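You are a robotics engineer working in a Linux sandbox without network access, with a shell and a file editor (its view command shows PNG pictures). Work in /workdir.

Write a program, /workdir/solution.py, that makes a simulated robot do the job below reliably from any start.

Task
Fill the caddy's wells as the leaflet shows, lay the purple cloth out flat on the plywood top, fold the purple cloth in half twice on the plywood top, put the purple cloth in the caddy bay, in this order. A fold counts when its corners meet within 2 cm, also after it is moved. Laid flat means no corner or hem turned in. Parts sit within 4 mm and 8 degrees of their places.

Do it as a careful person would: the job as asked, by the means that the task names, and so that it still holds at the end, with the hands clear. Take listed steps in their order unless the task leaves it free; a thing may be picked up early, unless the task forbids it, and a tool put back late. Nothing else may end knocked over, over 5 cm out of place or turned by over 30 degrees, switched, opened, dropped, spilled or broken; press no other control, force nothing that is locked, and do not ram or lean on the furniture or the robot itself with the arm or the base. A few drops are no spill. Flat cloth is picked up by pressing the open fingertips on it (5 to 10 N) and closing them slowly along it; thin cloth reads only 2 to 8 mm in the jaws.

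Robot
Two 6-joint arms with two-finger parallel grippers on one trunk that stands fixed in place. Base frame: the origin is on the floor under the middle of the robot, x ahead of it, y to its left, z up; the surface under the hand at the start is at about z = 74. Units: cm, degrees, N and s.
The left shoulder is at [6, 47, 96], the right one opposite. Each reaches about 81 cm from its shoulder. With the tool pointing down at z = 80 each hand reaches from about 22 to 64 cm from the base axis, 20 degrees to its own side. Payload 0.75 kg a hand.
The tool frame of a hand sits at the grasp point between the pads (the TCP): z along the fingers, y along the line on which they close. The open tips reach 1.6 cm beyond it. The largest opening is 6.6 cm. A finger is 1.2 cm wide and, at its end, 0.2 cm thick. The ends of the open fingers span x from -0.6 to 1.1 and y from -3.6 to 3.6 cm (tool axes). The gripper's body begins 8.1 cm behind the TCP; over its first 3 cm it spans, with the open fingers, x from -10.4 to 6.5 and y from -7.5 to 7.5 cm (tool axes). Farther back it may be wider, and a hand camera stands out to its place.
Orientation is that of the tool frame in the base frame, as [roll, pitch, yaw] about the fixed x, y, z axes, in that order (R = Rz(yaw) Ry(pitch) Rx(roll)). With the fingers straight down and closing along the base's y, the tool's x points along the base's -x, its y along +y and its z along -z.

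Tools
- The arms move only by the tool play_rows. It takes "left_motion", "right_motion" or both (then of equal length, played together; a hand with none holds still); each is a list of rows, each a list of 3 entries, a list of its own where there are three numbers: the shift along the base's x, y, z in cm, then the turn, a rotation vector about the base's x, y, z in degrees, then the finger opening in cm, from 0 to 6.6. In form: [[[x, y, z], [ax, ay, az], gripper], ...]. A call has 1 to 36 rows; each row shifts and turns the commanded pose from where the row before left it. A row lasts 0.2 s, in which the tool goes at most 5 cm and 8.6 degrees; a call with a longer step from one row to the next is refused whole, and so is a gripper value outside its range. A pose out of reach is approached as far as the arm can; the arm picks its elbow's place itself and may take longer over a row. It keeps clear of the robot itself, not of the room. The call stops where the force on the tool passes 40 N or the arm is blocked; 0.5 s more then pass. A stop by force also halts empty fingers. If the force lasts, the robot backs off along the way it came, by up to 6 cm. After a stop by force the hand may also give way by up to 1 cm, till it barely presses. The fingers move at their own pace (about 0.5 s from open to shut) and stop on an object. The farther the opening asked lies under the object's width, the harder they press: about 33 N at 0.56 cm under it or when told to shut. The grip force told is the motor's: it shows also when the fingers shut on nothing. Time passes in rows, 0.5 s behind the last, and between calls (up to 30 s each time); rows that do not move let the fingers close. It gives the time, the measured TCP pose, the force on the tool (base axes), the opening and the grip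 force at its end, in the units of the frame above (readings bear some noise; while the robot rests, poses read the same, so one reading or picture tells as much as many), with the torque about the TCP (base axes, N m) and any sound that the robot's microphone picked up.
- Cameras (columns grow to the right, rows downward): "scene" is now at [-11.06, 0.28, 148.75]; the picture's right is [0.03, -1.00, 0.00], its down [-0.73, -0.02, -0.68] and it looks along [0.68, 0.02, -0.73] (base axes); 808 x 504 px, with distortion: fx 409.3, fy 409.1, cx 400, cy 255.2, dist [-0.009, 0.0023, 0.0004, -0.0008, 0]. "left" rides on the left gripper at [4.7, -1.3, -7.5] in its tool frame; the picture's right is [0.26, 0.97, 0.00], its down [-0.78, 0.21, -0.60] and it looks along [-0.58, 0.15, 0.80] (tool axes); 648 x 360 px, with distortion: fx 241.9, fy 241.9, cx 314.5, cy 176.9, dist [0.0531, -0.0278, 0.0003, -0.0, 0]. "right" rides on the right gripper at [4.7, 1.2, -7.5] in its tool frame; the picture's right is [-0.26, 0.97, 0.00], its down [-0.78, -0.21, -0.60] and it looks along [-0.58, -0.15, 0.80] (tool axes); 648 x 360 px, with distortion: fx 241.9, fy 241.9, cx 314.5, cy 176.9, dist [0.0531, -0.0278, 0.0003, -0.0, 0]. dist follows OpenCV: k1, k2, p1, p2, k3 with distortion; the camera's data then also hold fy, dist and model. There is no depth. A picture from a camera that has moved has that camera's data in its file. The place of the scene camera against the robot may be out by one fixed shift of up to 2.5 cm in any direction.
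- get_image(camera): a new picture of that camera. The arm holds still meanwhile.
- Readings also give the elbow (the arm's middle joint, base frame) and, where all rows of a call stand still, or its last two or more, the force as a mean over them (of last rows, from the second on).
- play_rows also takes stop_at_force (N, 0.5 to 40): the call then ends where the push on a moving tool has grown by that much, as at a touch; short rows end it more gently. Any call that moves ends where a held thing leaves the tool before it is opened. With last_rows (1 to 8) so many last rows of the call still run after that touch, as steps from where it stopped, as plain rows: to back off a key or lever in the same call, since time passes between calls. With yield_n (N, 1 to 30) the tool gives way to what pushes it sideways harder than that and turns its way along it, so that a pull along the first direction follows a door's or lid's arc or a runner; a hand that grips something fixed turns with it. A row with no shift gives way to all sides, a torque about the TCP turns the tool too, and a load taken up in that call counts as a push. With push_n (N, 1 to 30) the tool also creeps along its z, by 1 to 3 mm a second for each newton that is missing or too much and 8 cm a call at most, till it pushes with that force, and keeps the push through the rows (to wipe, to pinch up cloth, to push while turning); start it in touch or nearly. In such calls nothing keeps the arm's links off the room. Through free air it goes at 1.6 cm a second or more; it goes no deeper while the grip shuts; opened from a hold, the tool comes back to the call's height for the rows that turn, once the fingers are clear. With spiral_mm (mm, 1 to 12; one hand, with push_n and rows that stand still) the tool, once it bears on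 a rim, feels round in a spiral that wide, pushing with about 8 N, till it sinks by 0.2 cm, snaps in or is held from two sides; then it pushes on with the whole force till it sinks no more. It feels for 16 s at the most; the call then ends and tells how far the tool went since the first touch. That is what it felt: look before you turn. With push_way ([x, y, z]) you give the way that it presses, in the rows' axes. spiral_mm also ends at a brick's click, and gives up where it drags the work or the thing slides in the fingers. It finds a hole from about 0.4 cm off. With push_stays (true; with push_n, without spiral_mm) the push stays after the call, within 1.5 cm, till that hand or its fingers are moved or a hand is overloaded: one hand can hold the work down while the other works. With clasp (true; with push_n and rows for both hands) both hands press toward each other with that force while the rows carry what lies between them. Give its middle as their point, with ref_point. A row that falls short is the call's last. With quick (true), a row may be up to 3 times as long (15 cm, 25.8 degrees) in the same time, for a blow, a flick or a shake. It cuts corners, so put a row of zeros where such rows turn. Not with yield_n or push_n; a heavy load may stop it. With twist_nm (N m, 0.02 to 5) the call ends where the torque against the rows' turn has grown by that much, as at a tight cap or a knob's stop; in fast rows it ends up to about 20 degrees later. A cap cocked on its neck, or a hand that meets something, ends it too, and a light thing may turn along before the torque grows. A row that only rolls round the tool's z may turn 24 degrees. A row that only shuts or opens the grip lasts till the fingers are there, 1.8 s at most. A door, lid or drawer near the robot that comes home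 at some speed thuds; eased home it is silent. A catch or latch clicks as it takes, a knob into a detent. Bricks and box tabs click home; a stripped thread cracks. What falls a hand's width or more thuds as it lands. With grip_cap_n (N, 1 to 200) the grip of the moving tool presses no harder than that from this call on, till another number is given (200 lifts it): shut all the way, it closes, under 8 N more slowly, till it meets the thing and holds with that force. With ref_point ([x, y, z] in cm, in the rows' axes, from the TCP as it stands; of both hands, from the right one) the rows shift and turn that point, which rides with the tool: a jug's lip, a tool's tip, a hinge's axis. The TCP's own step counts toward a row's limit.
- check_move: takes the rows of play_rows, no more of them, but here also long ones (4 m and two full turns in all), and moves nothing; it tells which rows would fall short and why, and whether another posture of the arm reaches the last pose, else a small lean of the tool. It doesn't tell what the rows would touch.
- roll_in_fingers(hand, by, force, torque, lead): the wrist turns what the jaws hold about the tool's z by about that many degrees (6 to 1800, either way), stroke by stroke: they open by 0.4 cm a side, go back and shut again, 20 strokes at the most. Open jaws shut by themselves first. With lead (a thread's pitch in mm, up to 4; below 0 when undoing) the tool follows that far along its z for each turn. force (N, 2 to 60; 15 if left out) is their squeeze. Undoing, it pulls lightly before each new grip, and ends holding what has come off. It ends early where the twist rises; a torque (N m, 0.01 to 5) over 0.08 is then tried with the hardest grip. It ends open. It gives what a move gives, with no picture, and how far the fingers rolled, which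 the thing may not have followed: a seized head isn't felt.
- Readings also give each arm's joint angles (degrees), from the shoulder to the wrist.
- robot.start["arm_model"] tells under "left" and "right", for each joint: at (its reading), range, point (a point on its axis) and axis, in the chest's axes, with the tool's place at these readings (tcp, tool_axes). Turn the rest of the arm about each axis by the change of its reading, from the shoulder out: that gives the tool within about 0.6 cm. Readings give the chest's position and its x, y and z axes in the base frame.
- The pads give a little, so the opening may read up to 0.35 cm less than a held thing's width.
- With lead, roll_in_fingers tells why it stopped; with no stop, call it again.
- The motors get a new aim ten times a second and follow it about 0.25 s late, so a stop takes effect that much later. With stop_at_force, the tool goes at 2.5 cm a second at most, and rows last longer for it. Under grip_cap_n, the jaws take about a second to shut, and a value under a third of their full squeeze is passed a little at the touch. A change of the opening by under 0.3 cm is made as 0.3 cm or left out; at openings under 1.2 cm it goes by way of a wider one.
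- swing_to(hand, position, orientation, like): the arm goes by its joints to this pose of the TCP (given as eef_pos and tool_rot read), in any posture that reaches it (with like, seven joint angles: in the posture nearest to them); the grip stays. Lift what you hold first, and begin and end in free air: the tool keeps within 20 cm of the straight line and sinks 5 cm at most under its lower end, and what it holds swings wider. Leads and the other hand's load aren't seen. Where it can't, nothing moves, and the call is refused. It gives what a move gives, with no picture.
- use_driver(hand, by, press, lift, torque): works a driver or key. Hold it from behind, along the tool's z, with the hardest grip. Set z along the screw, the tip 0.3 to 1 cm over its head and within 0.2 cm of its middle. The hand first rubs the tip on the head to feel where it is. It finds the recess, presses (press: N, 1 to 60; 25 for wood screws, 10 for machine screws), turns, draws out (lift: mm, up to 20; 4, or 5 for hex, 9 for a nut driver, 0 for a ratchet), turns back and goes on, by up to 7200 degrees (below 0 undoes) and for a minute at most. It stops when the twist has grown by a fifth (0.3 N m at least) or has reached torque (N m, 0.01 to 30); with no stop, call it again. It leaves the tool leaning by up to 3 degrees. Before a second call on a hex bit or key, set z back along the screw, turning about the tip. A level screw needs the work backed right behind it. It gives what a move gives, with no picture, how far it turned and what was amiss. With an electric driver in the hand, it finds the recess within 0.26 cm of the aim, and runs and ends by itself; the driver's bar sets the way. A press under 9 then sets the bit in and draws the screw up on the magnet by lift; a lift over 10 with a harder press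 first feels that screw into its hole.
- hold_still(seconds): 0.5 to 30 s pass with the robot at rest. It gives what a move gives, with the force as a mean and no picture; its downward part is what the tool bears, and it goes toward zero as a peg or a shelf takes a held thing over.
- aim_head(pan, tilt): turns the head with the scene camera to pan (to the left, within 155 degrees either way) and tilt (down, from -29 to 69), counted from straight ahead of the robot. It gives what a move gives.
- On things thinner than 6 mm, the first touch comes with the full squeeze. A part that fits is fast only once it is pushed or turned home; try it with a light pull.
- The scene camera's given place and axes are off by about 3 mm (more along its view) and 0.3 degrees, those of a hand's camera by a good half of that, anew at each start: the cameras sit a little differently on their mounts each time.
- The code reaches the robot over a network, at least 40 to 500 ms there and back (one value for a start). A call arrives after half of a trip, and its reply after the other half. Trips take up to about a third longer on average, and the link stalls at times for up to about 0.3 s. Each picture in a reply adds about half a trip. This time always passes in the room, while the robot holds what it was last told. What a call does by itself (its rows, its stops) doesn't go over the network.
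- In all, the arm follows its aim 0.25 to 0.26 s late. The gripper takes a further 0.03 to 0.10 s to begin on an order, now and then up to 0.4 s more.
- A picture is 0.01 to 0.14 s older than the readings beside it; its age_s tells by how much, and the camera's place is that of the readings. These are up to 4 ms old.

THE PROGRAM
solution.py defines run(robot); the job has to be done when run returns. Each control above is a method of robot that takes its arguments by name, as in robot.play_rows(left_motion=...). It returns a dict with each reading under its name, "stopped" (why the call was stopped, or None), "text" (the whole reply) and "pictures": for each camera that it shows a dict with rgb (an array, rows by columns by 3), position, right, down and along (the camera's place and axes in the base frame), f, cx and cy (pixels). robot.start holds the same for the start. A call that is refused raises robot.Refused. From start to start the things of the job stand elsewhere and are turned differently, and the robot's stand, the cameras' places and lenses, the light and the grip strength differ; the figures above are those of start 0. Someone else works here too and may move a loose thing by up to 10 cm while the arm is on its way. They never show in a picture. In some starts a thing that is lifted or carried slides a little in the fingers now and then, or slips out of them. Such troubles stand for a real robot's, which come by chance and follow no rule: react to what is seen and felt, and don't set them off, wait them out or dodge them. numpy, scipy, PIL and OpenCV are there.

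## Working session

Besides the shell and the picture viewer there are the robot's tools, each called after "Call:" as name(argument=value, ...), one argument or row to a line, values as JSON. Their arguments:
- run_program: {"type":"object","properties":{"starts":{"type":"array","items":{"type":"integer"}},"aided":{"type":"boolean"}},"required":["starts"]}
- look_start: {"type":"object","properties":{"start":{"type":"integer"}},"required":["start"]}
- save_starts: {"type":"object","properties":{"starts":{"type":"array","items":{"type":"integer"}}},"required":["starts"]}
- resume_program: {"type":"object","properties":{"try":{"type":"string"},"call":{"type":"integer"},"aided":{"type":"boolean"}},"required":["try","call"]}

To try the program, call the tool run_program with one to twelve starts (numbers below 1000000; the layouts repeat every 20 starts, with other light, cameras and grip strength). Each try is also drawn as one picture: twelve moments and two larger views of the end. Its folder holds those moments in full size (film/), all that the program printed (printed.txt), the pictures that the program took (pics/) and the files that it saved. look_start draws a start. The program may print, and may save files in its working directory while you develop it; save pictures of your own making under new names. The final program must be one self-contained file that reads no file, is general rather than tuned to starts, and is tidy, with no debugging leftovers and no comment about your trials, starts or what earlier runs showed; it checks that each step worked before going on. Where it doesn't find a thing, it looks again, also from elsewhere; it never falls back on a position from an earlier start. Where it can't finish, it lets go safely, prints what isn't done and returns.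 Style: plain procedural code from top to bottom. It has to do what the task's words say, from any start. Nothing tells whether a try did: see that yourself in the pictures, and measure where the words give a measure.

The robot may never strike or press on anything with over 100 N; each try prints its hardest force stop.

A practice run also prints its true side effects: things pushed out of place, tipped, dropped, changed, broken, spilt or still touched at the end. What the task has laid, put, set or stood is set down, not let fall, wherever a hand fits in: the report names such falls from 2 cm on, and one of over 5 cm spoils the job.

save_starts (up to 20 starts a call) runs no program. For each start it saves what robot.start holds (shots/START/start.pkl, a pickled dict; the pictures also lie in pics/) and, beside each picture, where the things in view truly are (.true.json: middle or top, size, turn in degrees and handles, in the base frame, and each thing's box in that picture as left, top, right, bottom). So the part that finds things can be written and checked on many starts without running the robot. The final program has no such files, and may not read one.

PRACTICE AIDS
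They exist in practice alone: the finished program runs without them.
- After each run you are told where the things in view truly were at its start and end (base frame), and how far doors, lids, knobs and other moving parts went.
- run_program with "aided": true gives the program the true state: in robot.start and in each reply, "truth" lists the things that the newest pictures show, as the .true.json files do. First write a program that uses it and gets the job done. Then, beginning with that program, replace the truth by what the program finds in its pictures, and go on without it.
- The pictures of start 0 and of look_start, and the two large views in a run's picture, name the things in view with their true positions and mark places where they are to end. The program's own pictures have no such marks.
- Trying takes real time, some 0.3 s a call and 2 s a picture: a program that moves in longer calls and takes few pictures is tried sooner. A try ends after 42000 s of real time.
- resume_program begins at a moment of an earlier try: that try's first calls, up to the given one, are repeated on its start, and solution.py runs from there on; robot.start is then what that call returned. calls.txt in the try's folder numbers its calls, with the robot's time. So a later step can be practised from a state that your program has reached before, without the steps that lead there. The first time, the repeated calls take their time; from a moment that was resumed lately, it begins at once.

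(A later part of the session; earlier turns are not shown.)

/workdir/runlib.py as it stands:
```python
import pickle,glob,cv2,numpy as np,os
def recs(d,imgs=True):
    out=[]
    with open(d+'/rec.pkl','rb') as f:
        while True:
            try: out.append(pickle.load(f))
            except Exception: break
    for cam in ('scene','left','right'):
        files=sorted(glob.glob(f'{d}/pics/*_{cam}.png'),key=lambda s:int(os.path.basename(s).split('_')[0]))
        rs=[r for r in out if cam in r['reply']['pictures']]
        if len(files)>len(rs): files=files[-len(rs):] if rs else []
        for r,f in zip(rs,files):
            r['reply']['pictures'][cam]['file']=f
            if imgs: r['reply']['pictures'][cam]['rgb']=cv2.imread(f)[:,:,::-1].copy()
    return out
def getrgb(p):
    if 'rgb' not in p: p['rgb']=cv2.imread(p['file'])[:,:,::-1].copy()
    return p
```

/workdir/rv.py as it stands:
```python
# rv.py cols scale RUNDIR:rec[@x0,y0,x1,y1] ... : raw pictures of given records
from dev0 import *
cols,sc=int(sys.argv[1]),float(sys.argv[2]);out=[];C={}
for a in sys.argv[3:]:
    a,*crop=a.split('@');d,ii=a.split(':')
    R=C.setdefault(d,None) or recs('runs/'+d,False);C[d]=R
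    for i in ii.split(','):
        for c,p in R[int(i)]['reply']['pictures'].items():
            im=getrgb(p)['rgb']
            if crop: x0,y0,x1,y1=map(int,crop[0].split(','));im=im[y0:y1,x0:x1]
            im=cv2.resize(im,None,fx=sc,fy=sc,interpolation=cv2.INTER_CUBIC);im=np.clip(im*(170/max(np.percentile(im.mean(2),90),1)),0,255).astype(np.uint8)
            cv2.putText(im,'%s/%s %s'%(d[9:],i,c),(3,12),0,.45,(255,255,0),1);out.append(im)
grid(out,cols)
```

View /workdir/tmp/a.png

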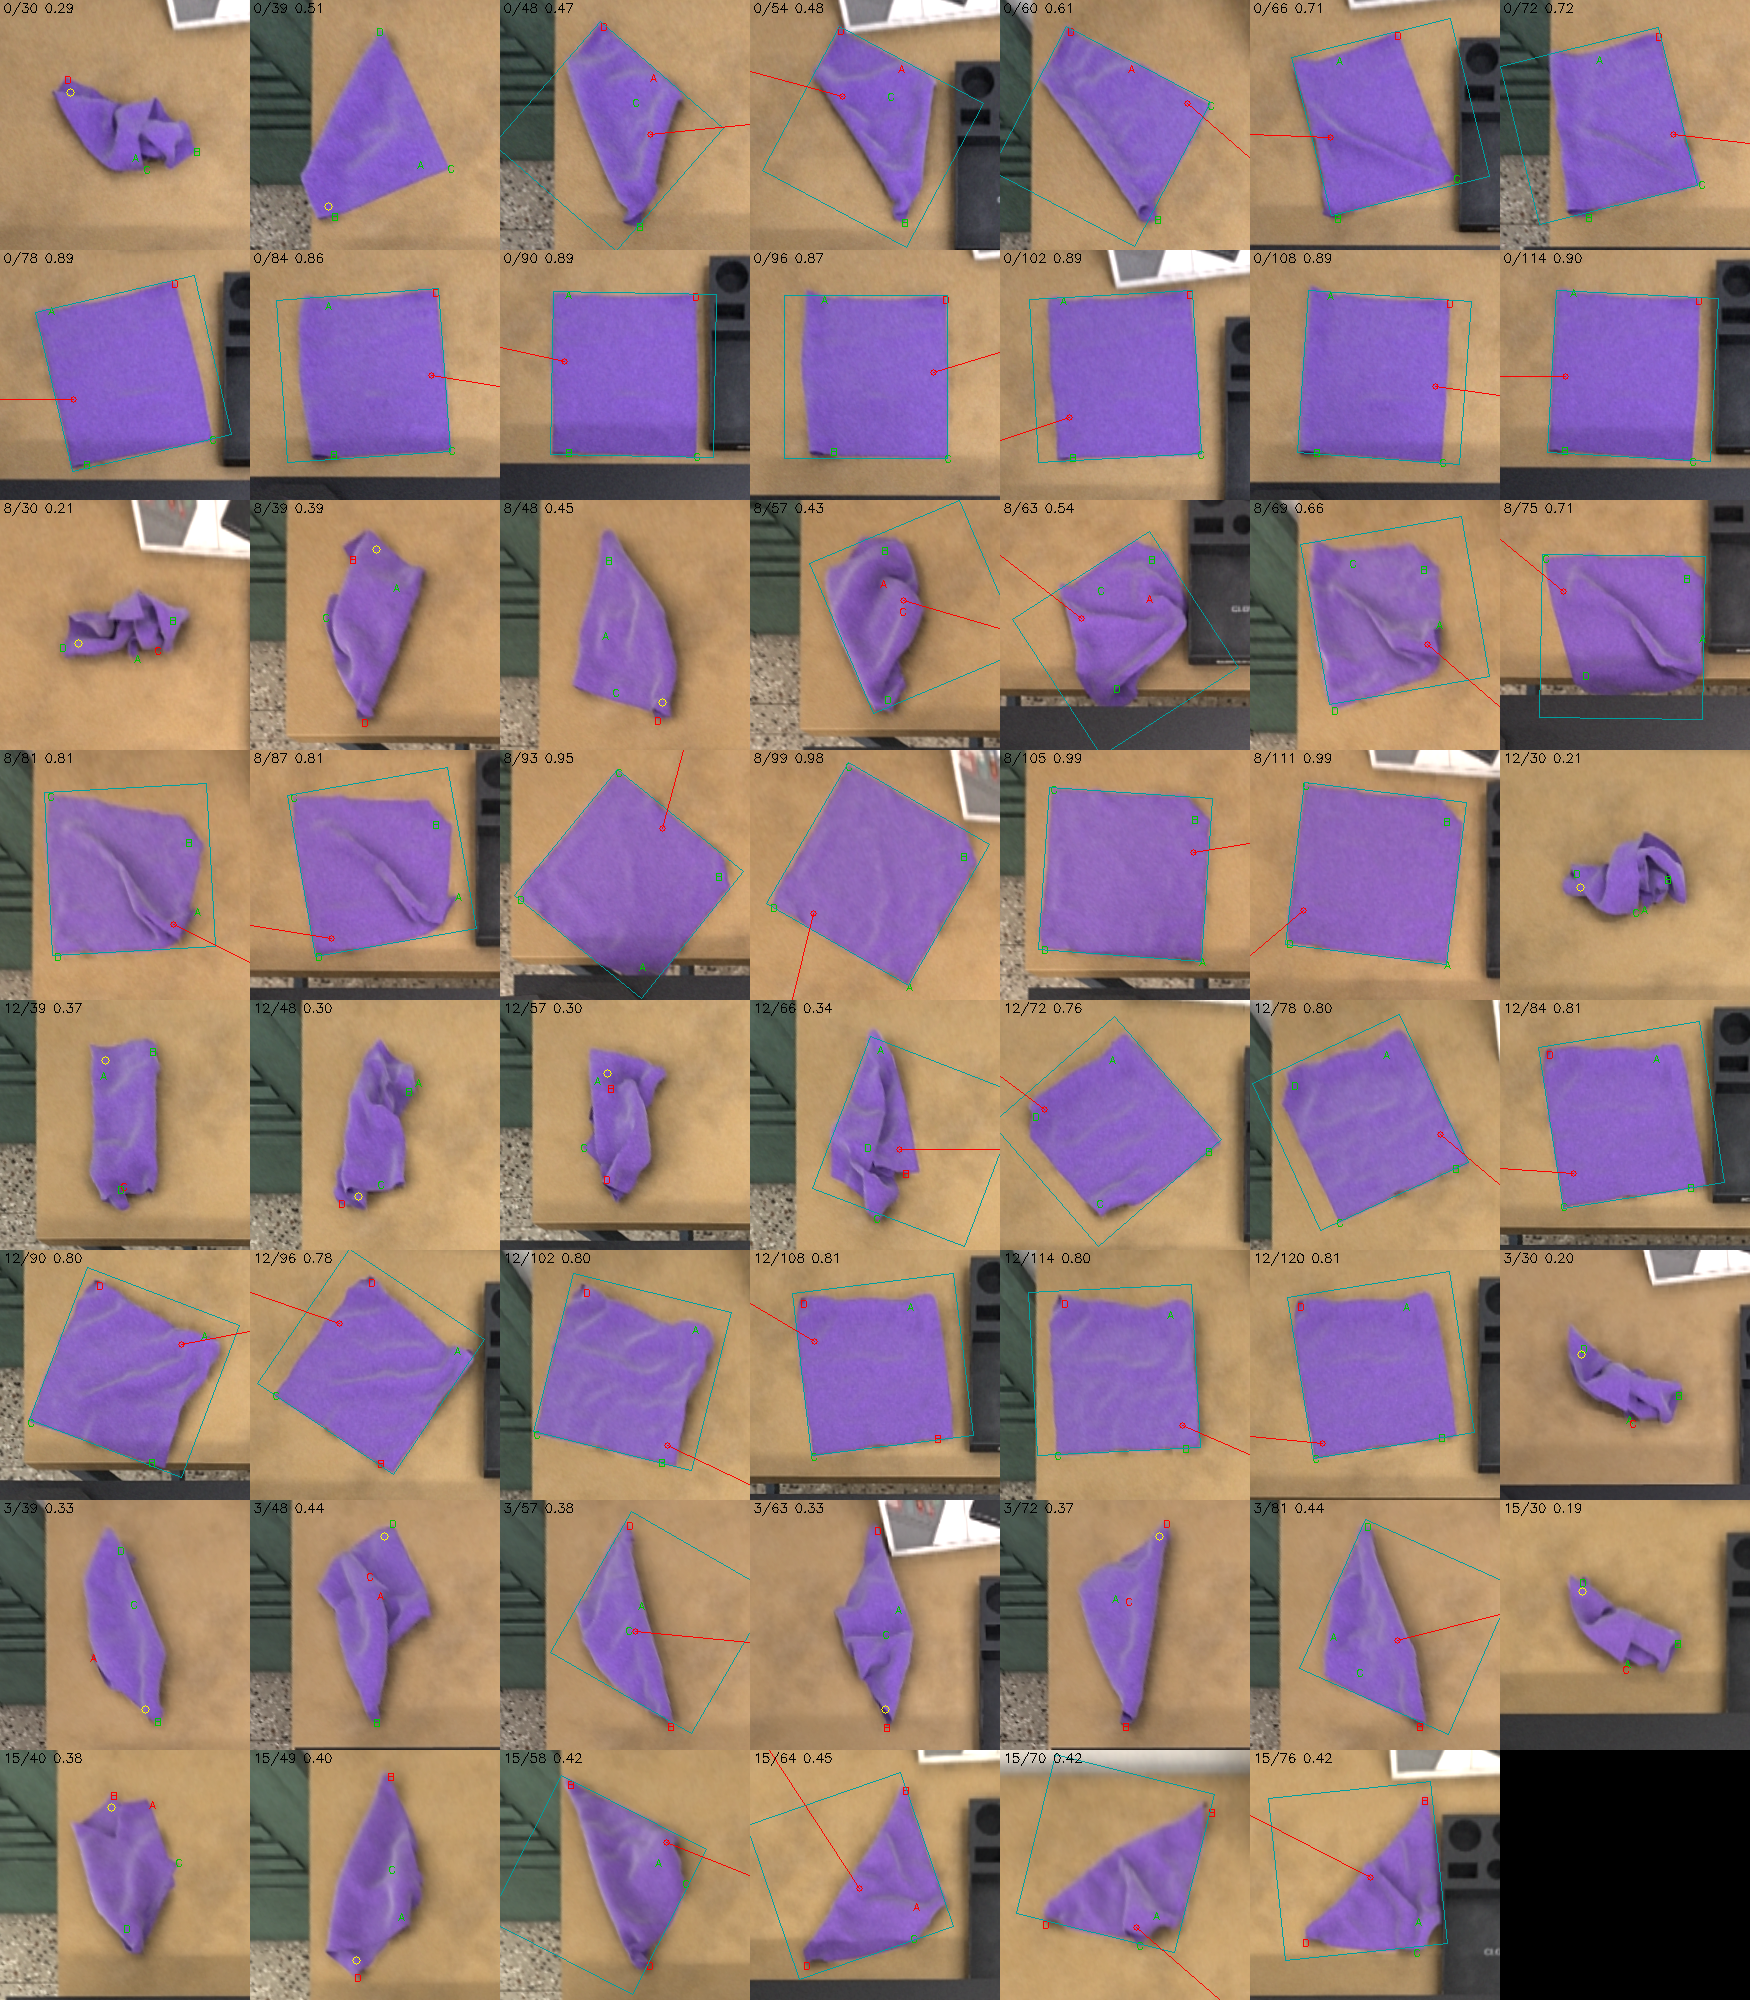

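```bash
cd /workdir; python3 - <<'E'
from runlib import *
for s in (1,4,6):
    R=recs('runs/025_start%d'%s,False)
    print(s,[(i,list(r['reply']['pictures'])[0]) for i,r in enumerate(R) if r['name']=='get_image'][-19:])
E
python3 rv.py 3 0.9 025_start1:109,116,127 025_start4:136,137,146,159,163,173 025_start6:108,118,131
```

```text
1 [(93, 'scene'), (99, 'scene'), (105, 'scene'), (107, 'right'), (109, 'left'), (114, 'scene'), (116, 'left'), (117, 'right'), (118, 'scene'), (125, 'scene'), (127, 'left'), (131, 'scene'), (133, 'scene'), (135, 'scene'), (139, 'left'), (141, 'scene'), (143, 'right'), (145, 'right'), (148, 'scene')]
4 [(123, 'scene'), (125, 'right'), (127, 'left'), (133, 'scene'), (135, 'left'), (136, 'right'), (137, 'scene'), (144, 'scene'), (146, 'left'), (151, 'scene'), (153, 'scene'), (155, 'scene'), (159, 'left'), (161, 'scene'), (163, 'left'), (167, 'scene'), (169, 'scene'), (173, 'left'), (177, 'scene')]
6 [(96, 'scene'), (98, 'right'), (100, 'left'), (105, 'scene'), (107, 'left'), (108, 'right'), (109, 'scene'), (116, 'scene'), (118, 'left'), (123, 'scene'), (125, 'scene'), (127, 'scene'), (131, 'left'), (133, 'scene'), (135, 'right'), (139, 'scene'), (141, 'scene'), (145, 'right'), (148, 'scene')]
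```

View /workdir/tmp/a.png

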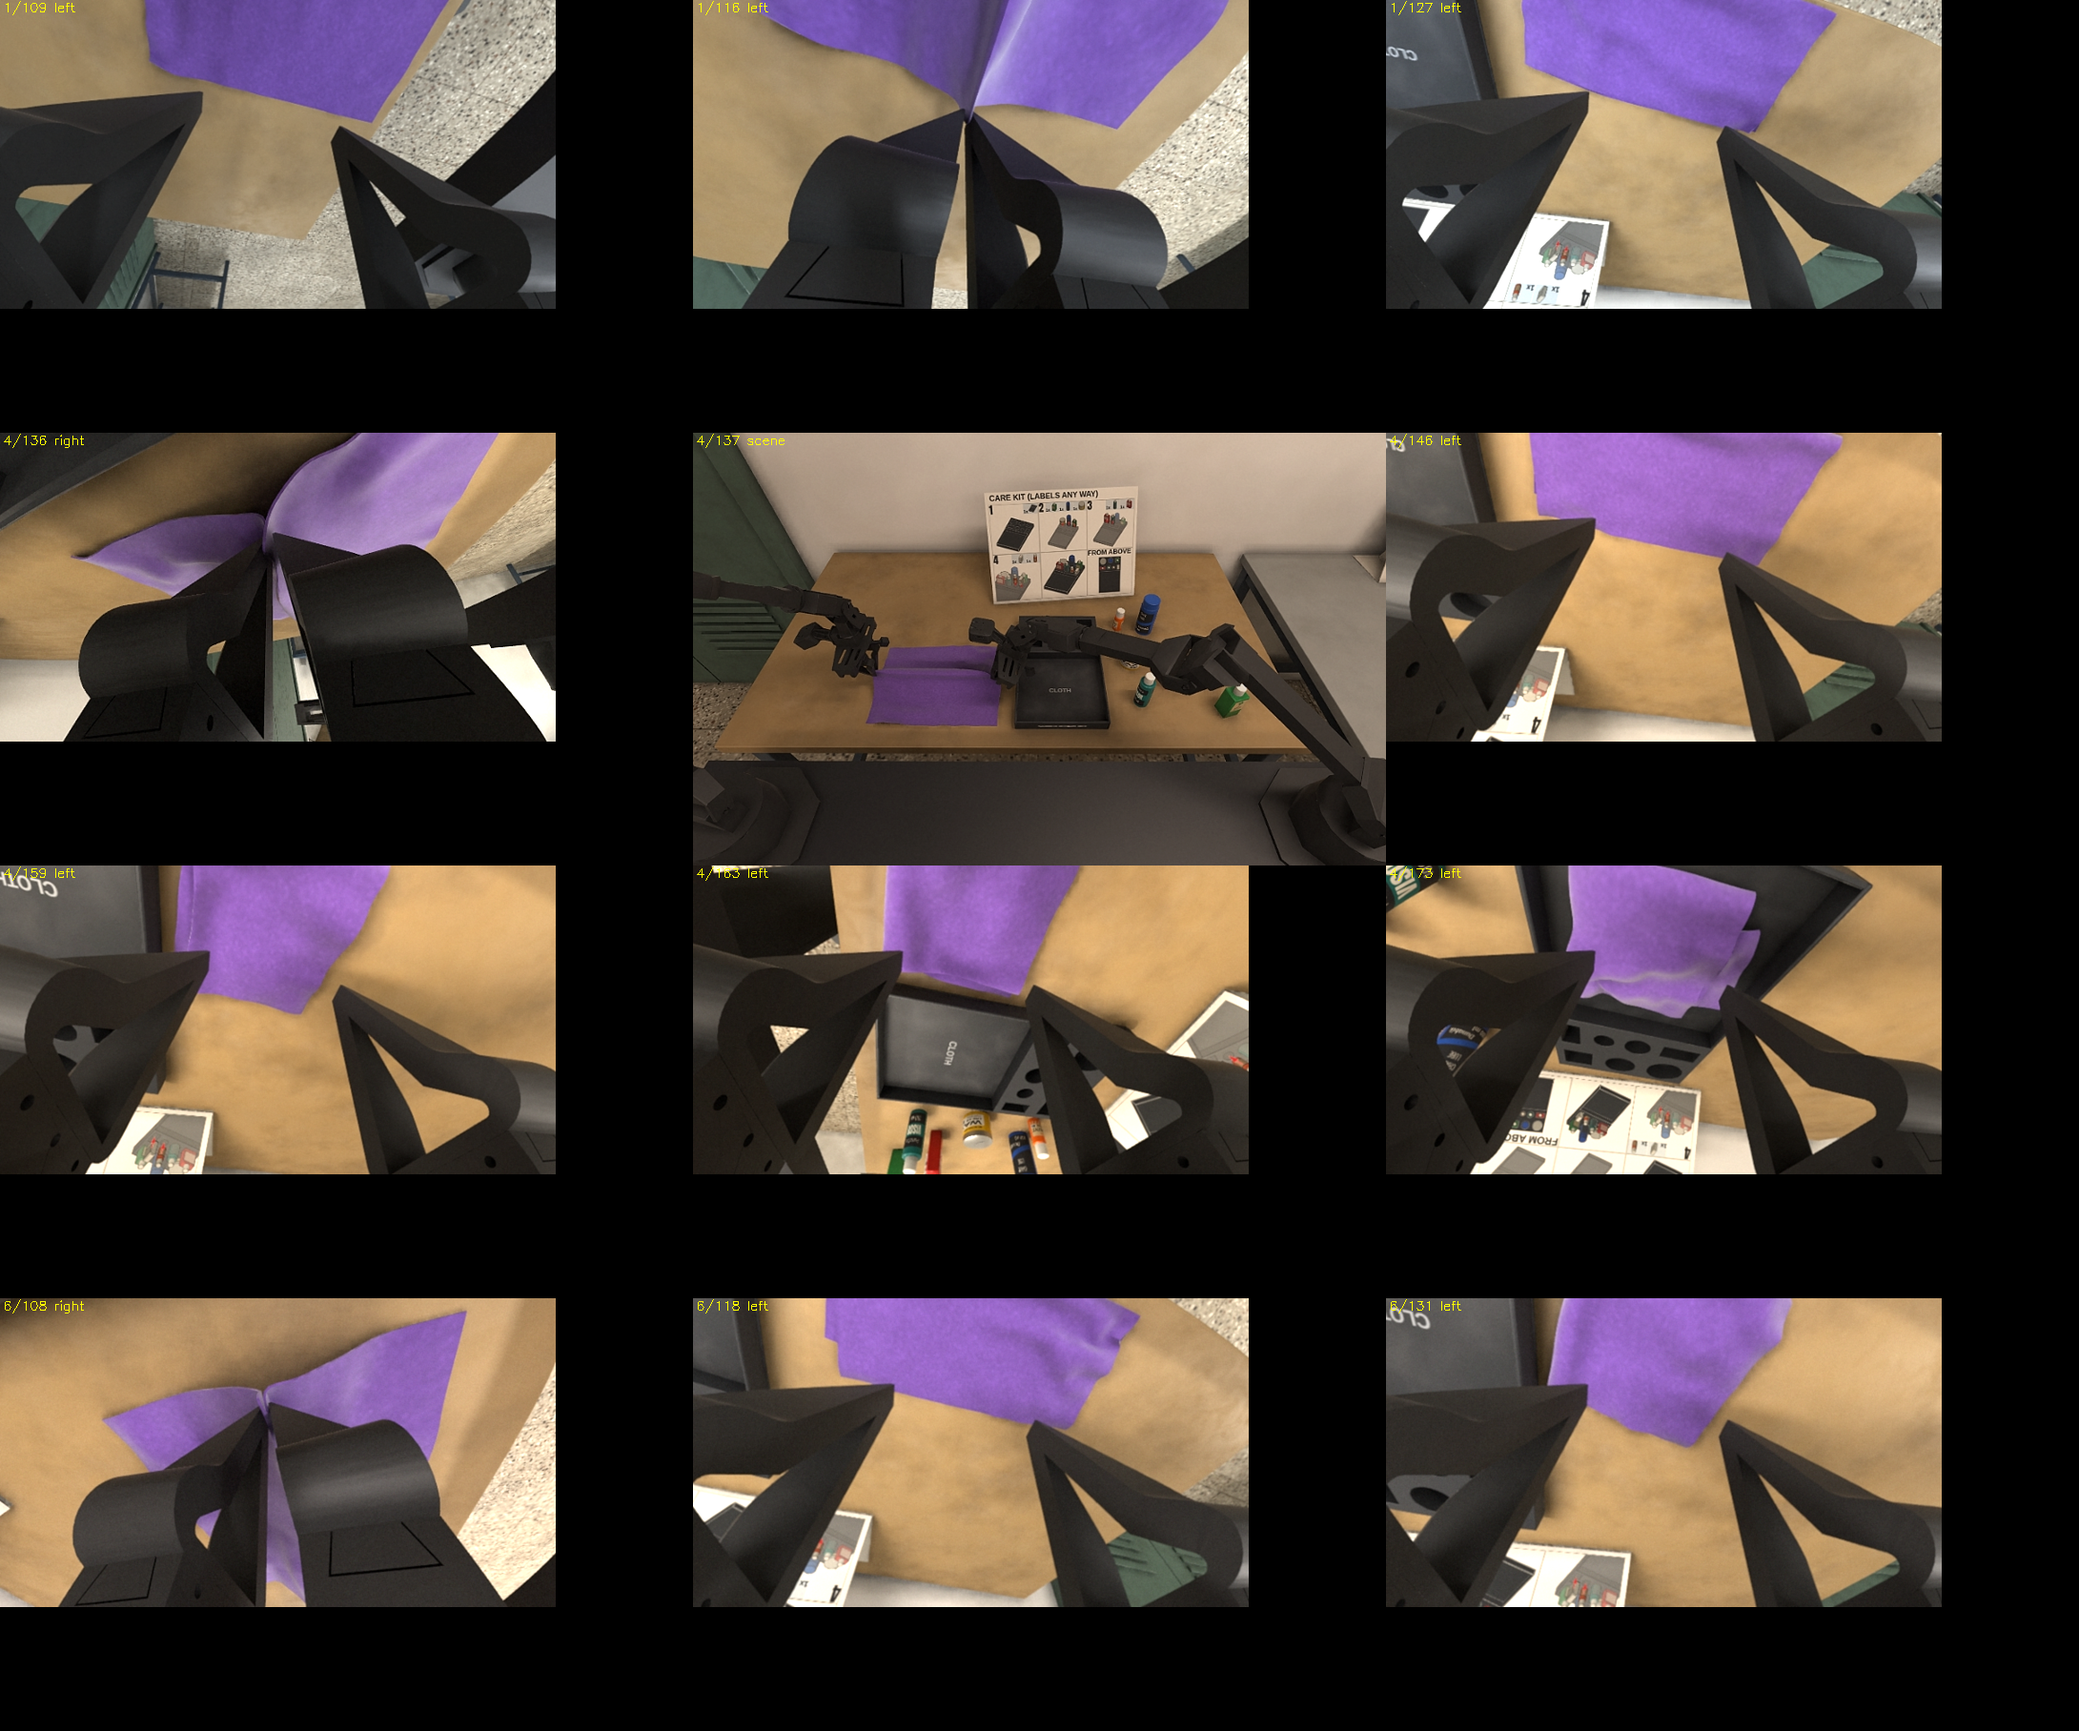

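```bash
cd /workdir; for s in 1 2 4 6 10 16 17; do echo == $s; grep -E " SEE " runs/025_start$s/log.txt | python3 -c "
import sys,re
for l in sys.stdin:
    m=re.match(r'\[(\d+) (\d+).*open (\S+) top (\S+) (\[\[.*\]\]) sides (.*)',l)
    if m and float(m[3])>0.7: print(m[1],m[2],m[3],m[4],[round(c[2]-74.1,1) for c in eval(m[5])],m[6])
"; done
```

```text
== 1
69 150 0.95 75.7 [0.0, 0.0, 0.0, 0.9] [26.5, 28.1, 29.4, 29.1]
75 165 0.97 75.3 [0.0, 0.0, 0.0, 1.2] [27.8, 28.8, 29.1, 28.7]
81 179 0.98 75.6 [0.0, 0.0, 0.0, 0.9] [27.7, 28.8, 29.5, 29.0]
87 195 0.99 75.3 [0.0, 0.0, 0.0, 1.2] [27.8, 29.3, 29.4, 29.0]
93 208 0.99 75.6 [0.0, 0.0, 0.0, 0.9] [27.8, 29.1, 29.4, 29.2]
99 222 1.0 75.3 [0.0, 0.0, 0.0, 1.2] [28.4, 29.2, 29.5, 29.3]
105 237 0.98 75.3 [0.0, 0.0, 0.0, 1.2] [28.2, 29.4, 29.7, 29.1]
== 2
69 173 0.84 76.2 [0.0, 0.0, 0.0, 1.1] [29.3, 29.8, 16.2, 27.2]
75 190 0.87 76.8 [0.0, 0.0, 0.0, 1.2] [28.7, 28.6, 28.8, 26.1]
81 206 0.96 75.3 [0.0, 0.0, 0.2, 1.2] [28.8, 28.9, 29.3, 29.1]
87 221 0.97 75.3 [0.0, 0.0, 0.2, 1.2] [29.3, 29.6, 29.0, 28.6]
93 237 1.0 75.3 [0.0, 0.0, 0.2, 1.2] [29.2, 29.5, 29.6, 29.1]
99 251 0.99 75.3 [0.0, 0.0, 0.2, 1.2] [29.4, 29.4, 29.5, 29.1]
105 266 0.99 75.3 [0.0, 0.0, 0.3, 1.2] [29.3, 29.5, 29.4, 28.9]
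111 282 1.0 75.3 [0.0, 0.0, 0.2, 1.2] [29.0, 29.6, 29.5, 29.0]
117 296 1.0 75.2 [0.0, 0.0, 0.2, 1.1] [29.4, 29.5, 29.5, 29.3]
== 4
63 148 0.75 76.5 [0.0, 0.1, 0.0, 0.0] [29.4, 28.9, 12.3, 27.4]
69 164 0.99 75.0 [-0.8, -0.1, 0.0, 0.2] [29.4, 29.2, 29.1, 29.2]
75 180 0.99 75.2 [0.0, 0.1, 0.0, 0.2] [28.8, 29.4, 29.3, 29.2]
81 192 1.0 75.2 [0.0, 0.0, 0.0, 0.3] [29.3, 29.4, 29.3, 29.3]
87 205 0.99 75.0 [0.0, 0.1, 0.0, 0.3] [29.4, 29.5, 29.2, 29.2]
93 220 0.99 75.0 [0.0, 0.1, 0.0, 0.2] [29.2, 29.3, 29.3, 29.4]
99 234 1.0 75.0 [0.0, 0.0, 0.0, 0.3] [29.2, 29.3, 29.3, 29.4]
105 247 0.99 75.0 [0.0, 0.1, 0.0, 0.3] [29.5, 29.6, 29.2, 29.2]
111 263 1.0 75.0 [0.0, 0.1, 0.0, 0.3] [29.3, 29.2, 29.3, 29.4]
117 280 0.99 75.0 [0.0, 0.1, 0.0, 0.3] [29.4, 29.2, 29.3, 29.4]
123 293 0.98 74.9 [0.0, 0.2, 0.0, 0.3] [29.4, 29.4, 29.6, 29.4]
== 6
60 139 0.97 75.3 [0.0, 0.0, 0.0, 0.6] [28.8, 29.5, 29.5, 28.4]
66 156 0.99 74.9 [0.0, 0.0, 0.0, 0.6] [28.8, 29.4, 29.6, 29.2]
72 169 0.98 74.9 [0.0, 0.0, 0.0, 0.6] [29.2, 29.0, 29.4, 29.0]
78 182 0.98 74.9 [0.0, 0.0, 0.0, 0.6] [29.4, 29.4, 29.3, 29.0]
84 194 0.98 75.0 [0.0, 0.0, 0.0, 0.6] [29.2, 29.5, 29.4, 28.8]
90 208 1.0 74.9 [0.0, 0.0, 0.0, 0.6] [29.3, 29.6, 29.7, 29.1]
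96 225 1.0 74.8 [0.0, 0.0, 0.0, 0.6] [29.1, 29.5, 29.7, 29.1]
== 10
72 169 0.87 76.2 [0.0, 1.6, 0.0, 0.4] [20.2, 27.2, 28.5, 29.5]
78 185 0.83 76.4 [0.1, 0.3, 0.0, 0.4] [18.9, 26.0, 25.2, 29.0]
84 198 0.94 75.9 [0.0, 1.5, 0.0, 0.3] [22.9, 28.5, 28.6, 29.7]
90 212 0.98 75.6 [0.0, 1.5, 0.0, -2.2] [29.3, 28.9, 28.3, 29.0]
96 228 0.99 75.6 [0.0, 1.5, 0.0, 0.4] [29.2, 29.2, 28.7, 29.5]
102 242 0.99 75.6 [0.0, 1.5, 0.0, 0.3] [29.5, 29.1, 28.7, 29.8]
108 256 0.99 75.6 [0.0, 1.5, 0.0, 0.3] [29.5, 29.2, 28.6, 29.8]
114 272 1.0 75.9 [0.0, 1.8, 0.0, 0.3] [29.4, 29.4, 28.7, 29.7]
120 287 1.0 75.9 [0.0, 1.8, 0.0, 0.3] [29.4, 29.1, 28.6, 29.8]
126 300 1.0 75.9 [0.0, 1.8, 0.0, 0.3] [29.7, 29.1, 28.5, 29.8]
== 16
63 162 0.71 77.0 [0.0, 0.0, 0.0, 0.0] [22.3, 15.9, 23.0, 29.4]
69 177 0.97 75.3 [0.0, -0.4, 0.0, 0.1] [29.1, 28.3, 29.1, 29.5]
75 192 1.0 74.6 [0.0, 0.0, 0.0, 0.0] [29.3, 29.3, 29.5, 29.7]
81 209 0.99 74.8 [0.0, 0.0, 0.0, 0.0] [29.4, 29.4, 29.3, 29.7]
87 222 0.98 74.6 [0.0, 0.0, 0.0, 0.0] [29.6, 29.4, 29.3, 29.6]
== 17
63 146 0.72 76.8 [0.1, 0.4, 0.0, 0.0] [28.6, 28.0, 16.7, 21.8]
69 161 0.85 76.9 [0.3, 0.3, 0.0, 0.0] [29.6, 29.5, 15.5, 26.4]
75 178 0.85 76.3 [0.3, 0.2, 0.0, 0.0] [29.3, 29.3, 16.2, 28.0]
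81 194 0.98 75.0 [0.4, 0.2, 0.0, 0.0] [29.5, 29.2, 29.3, 29.0]
87 207 0.98 74.8 [0.5, 0.2, 0.0, 0.0] [29.3, 29.3, 29.7, 29.1]
93 219 0.99 74.8 [0.4, 0.3, 0.0, 0.0] [29.5, 29.6, 29.7, 29.0]
99 235 0.99 75.0 [0.5, 0.3, 0.0, 0.0] [29.4, 29.4, 29.6, 29.0]
105 248 1.0 74.7 [0.4, 0.1, 0.0, 0.0] [29.4, 29.6, 29.6, 29.2]
111 264 0.99 74.9 [0.5, 0.1, 0.0, 0.0] [29.4, 29.5, 29.6, 29.1]
117 277 1.0 74.9 [0.5, 0.1, 0.0, 0.0] [29.5, 29.6, 29.4, 29.0]
123 290 1.0 74.9 [0.5, 0.1, 0.0, 0.0] [29.5, 29.6, 29.4, 29.1]
```

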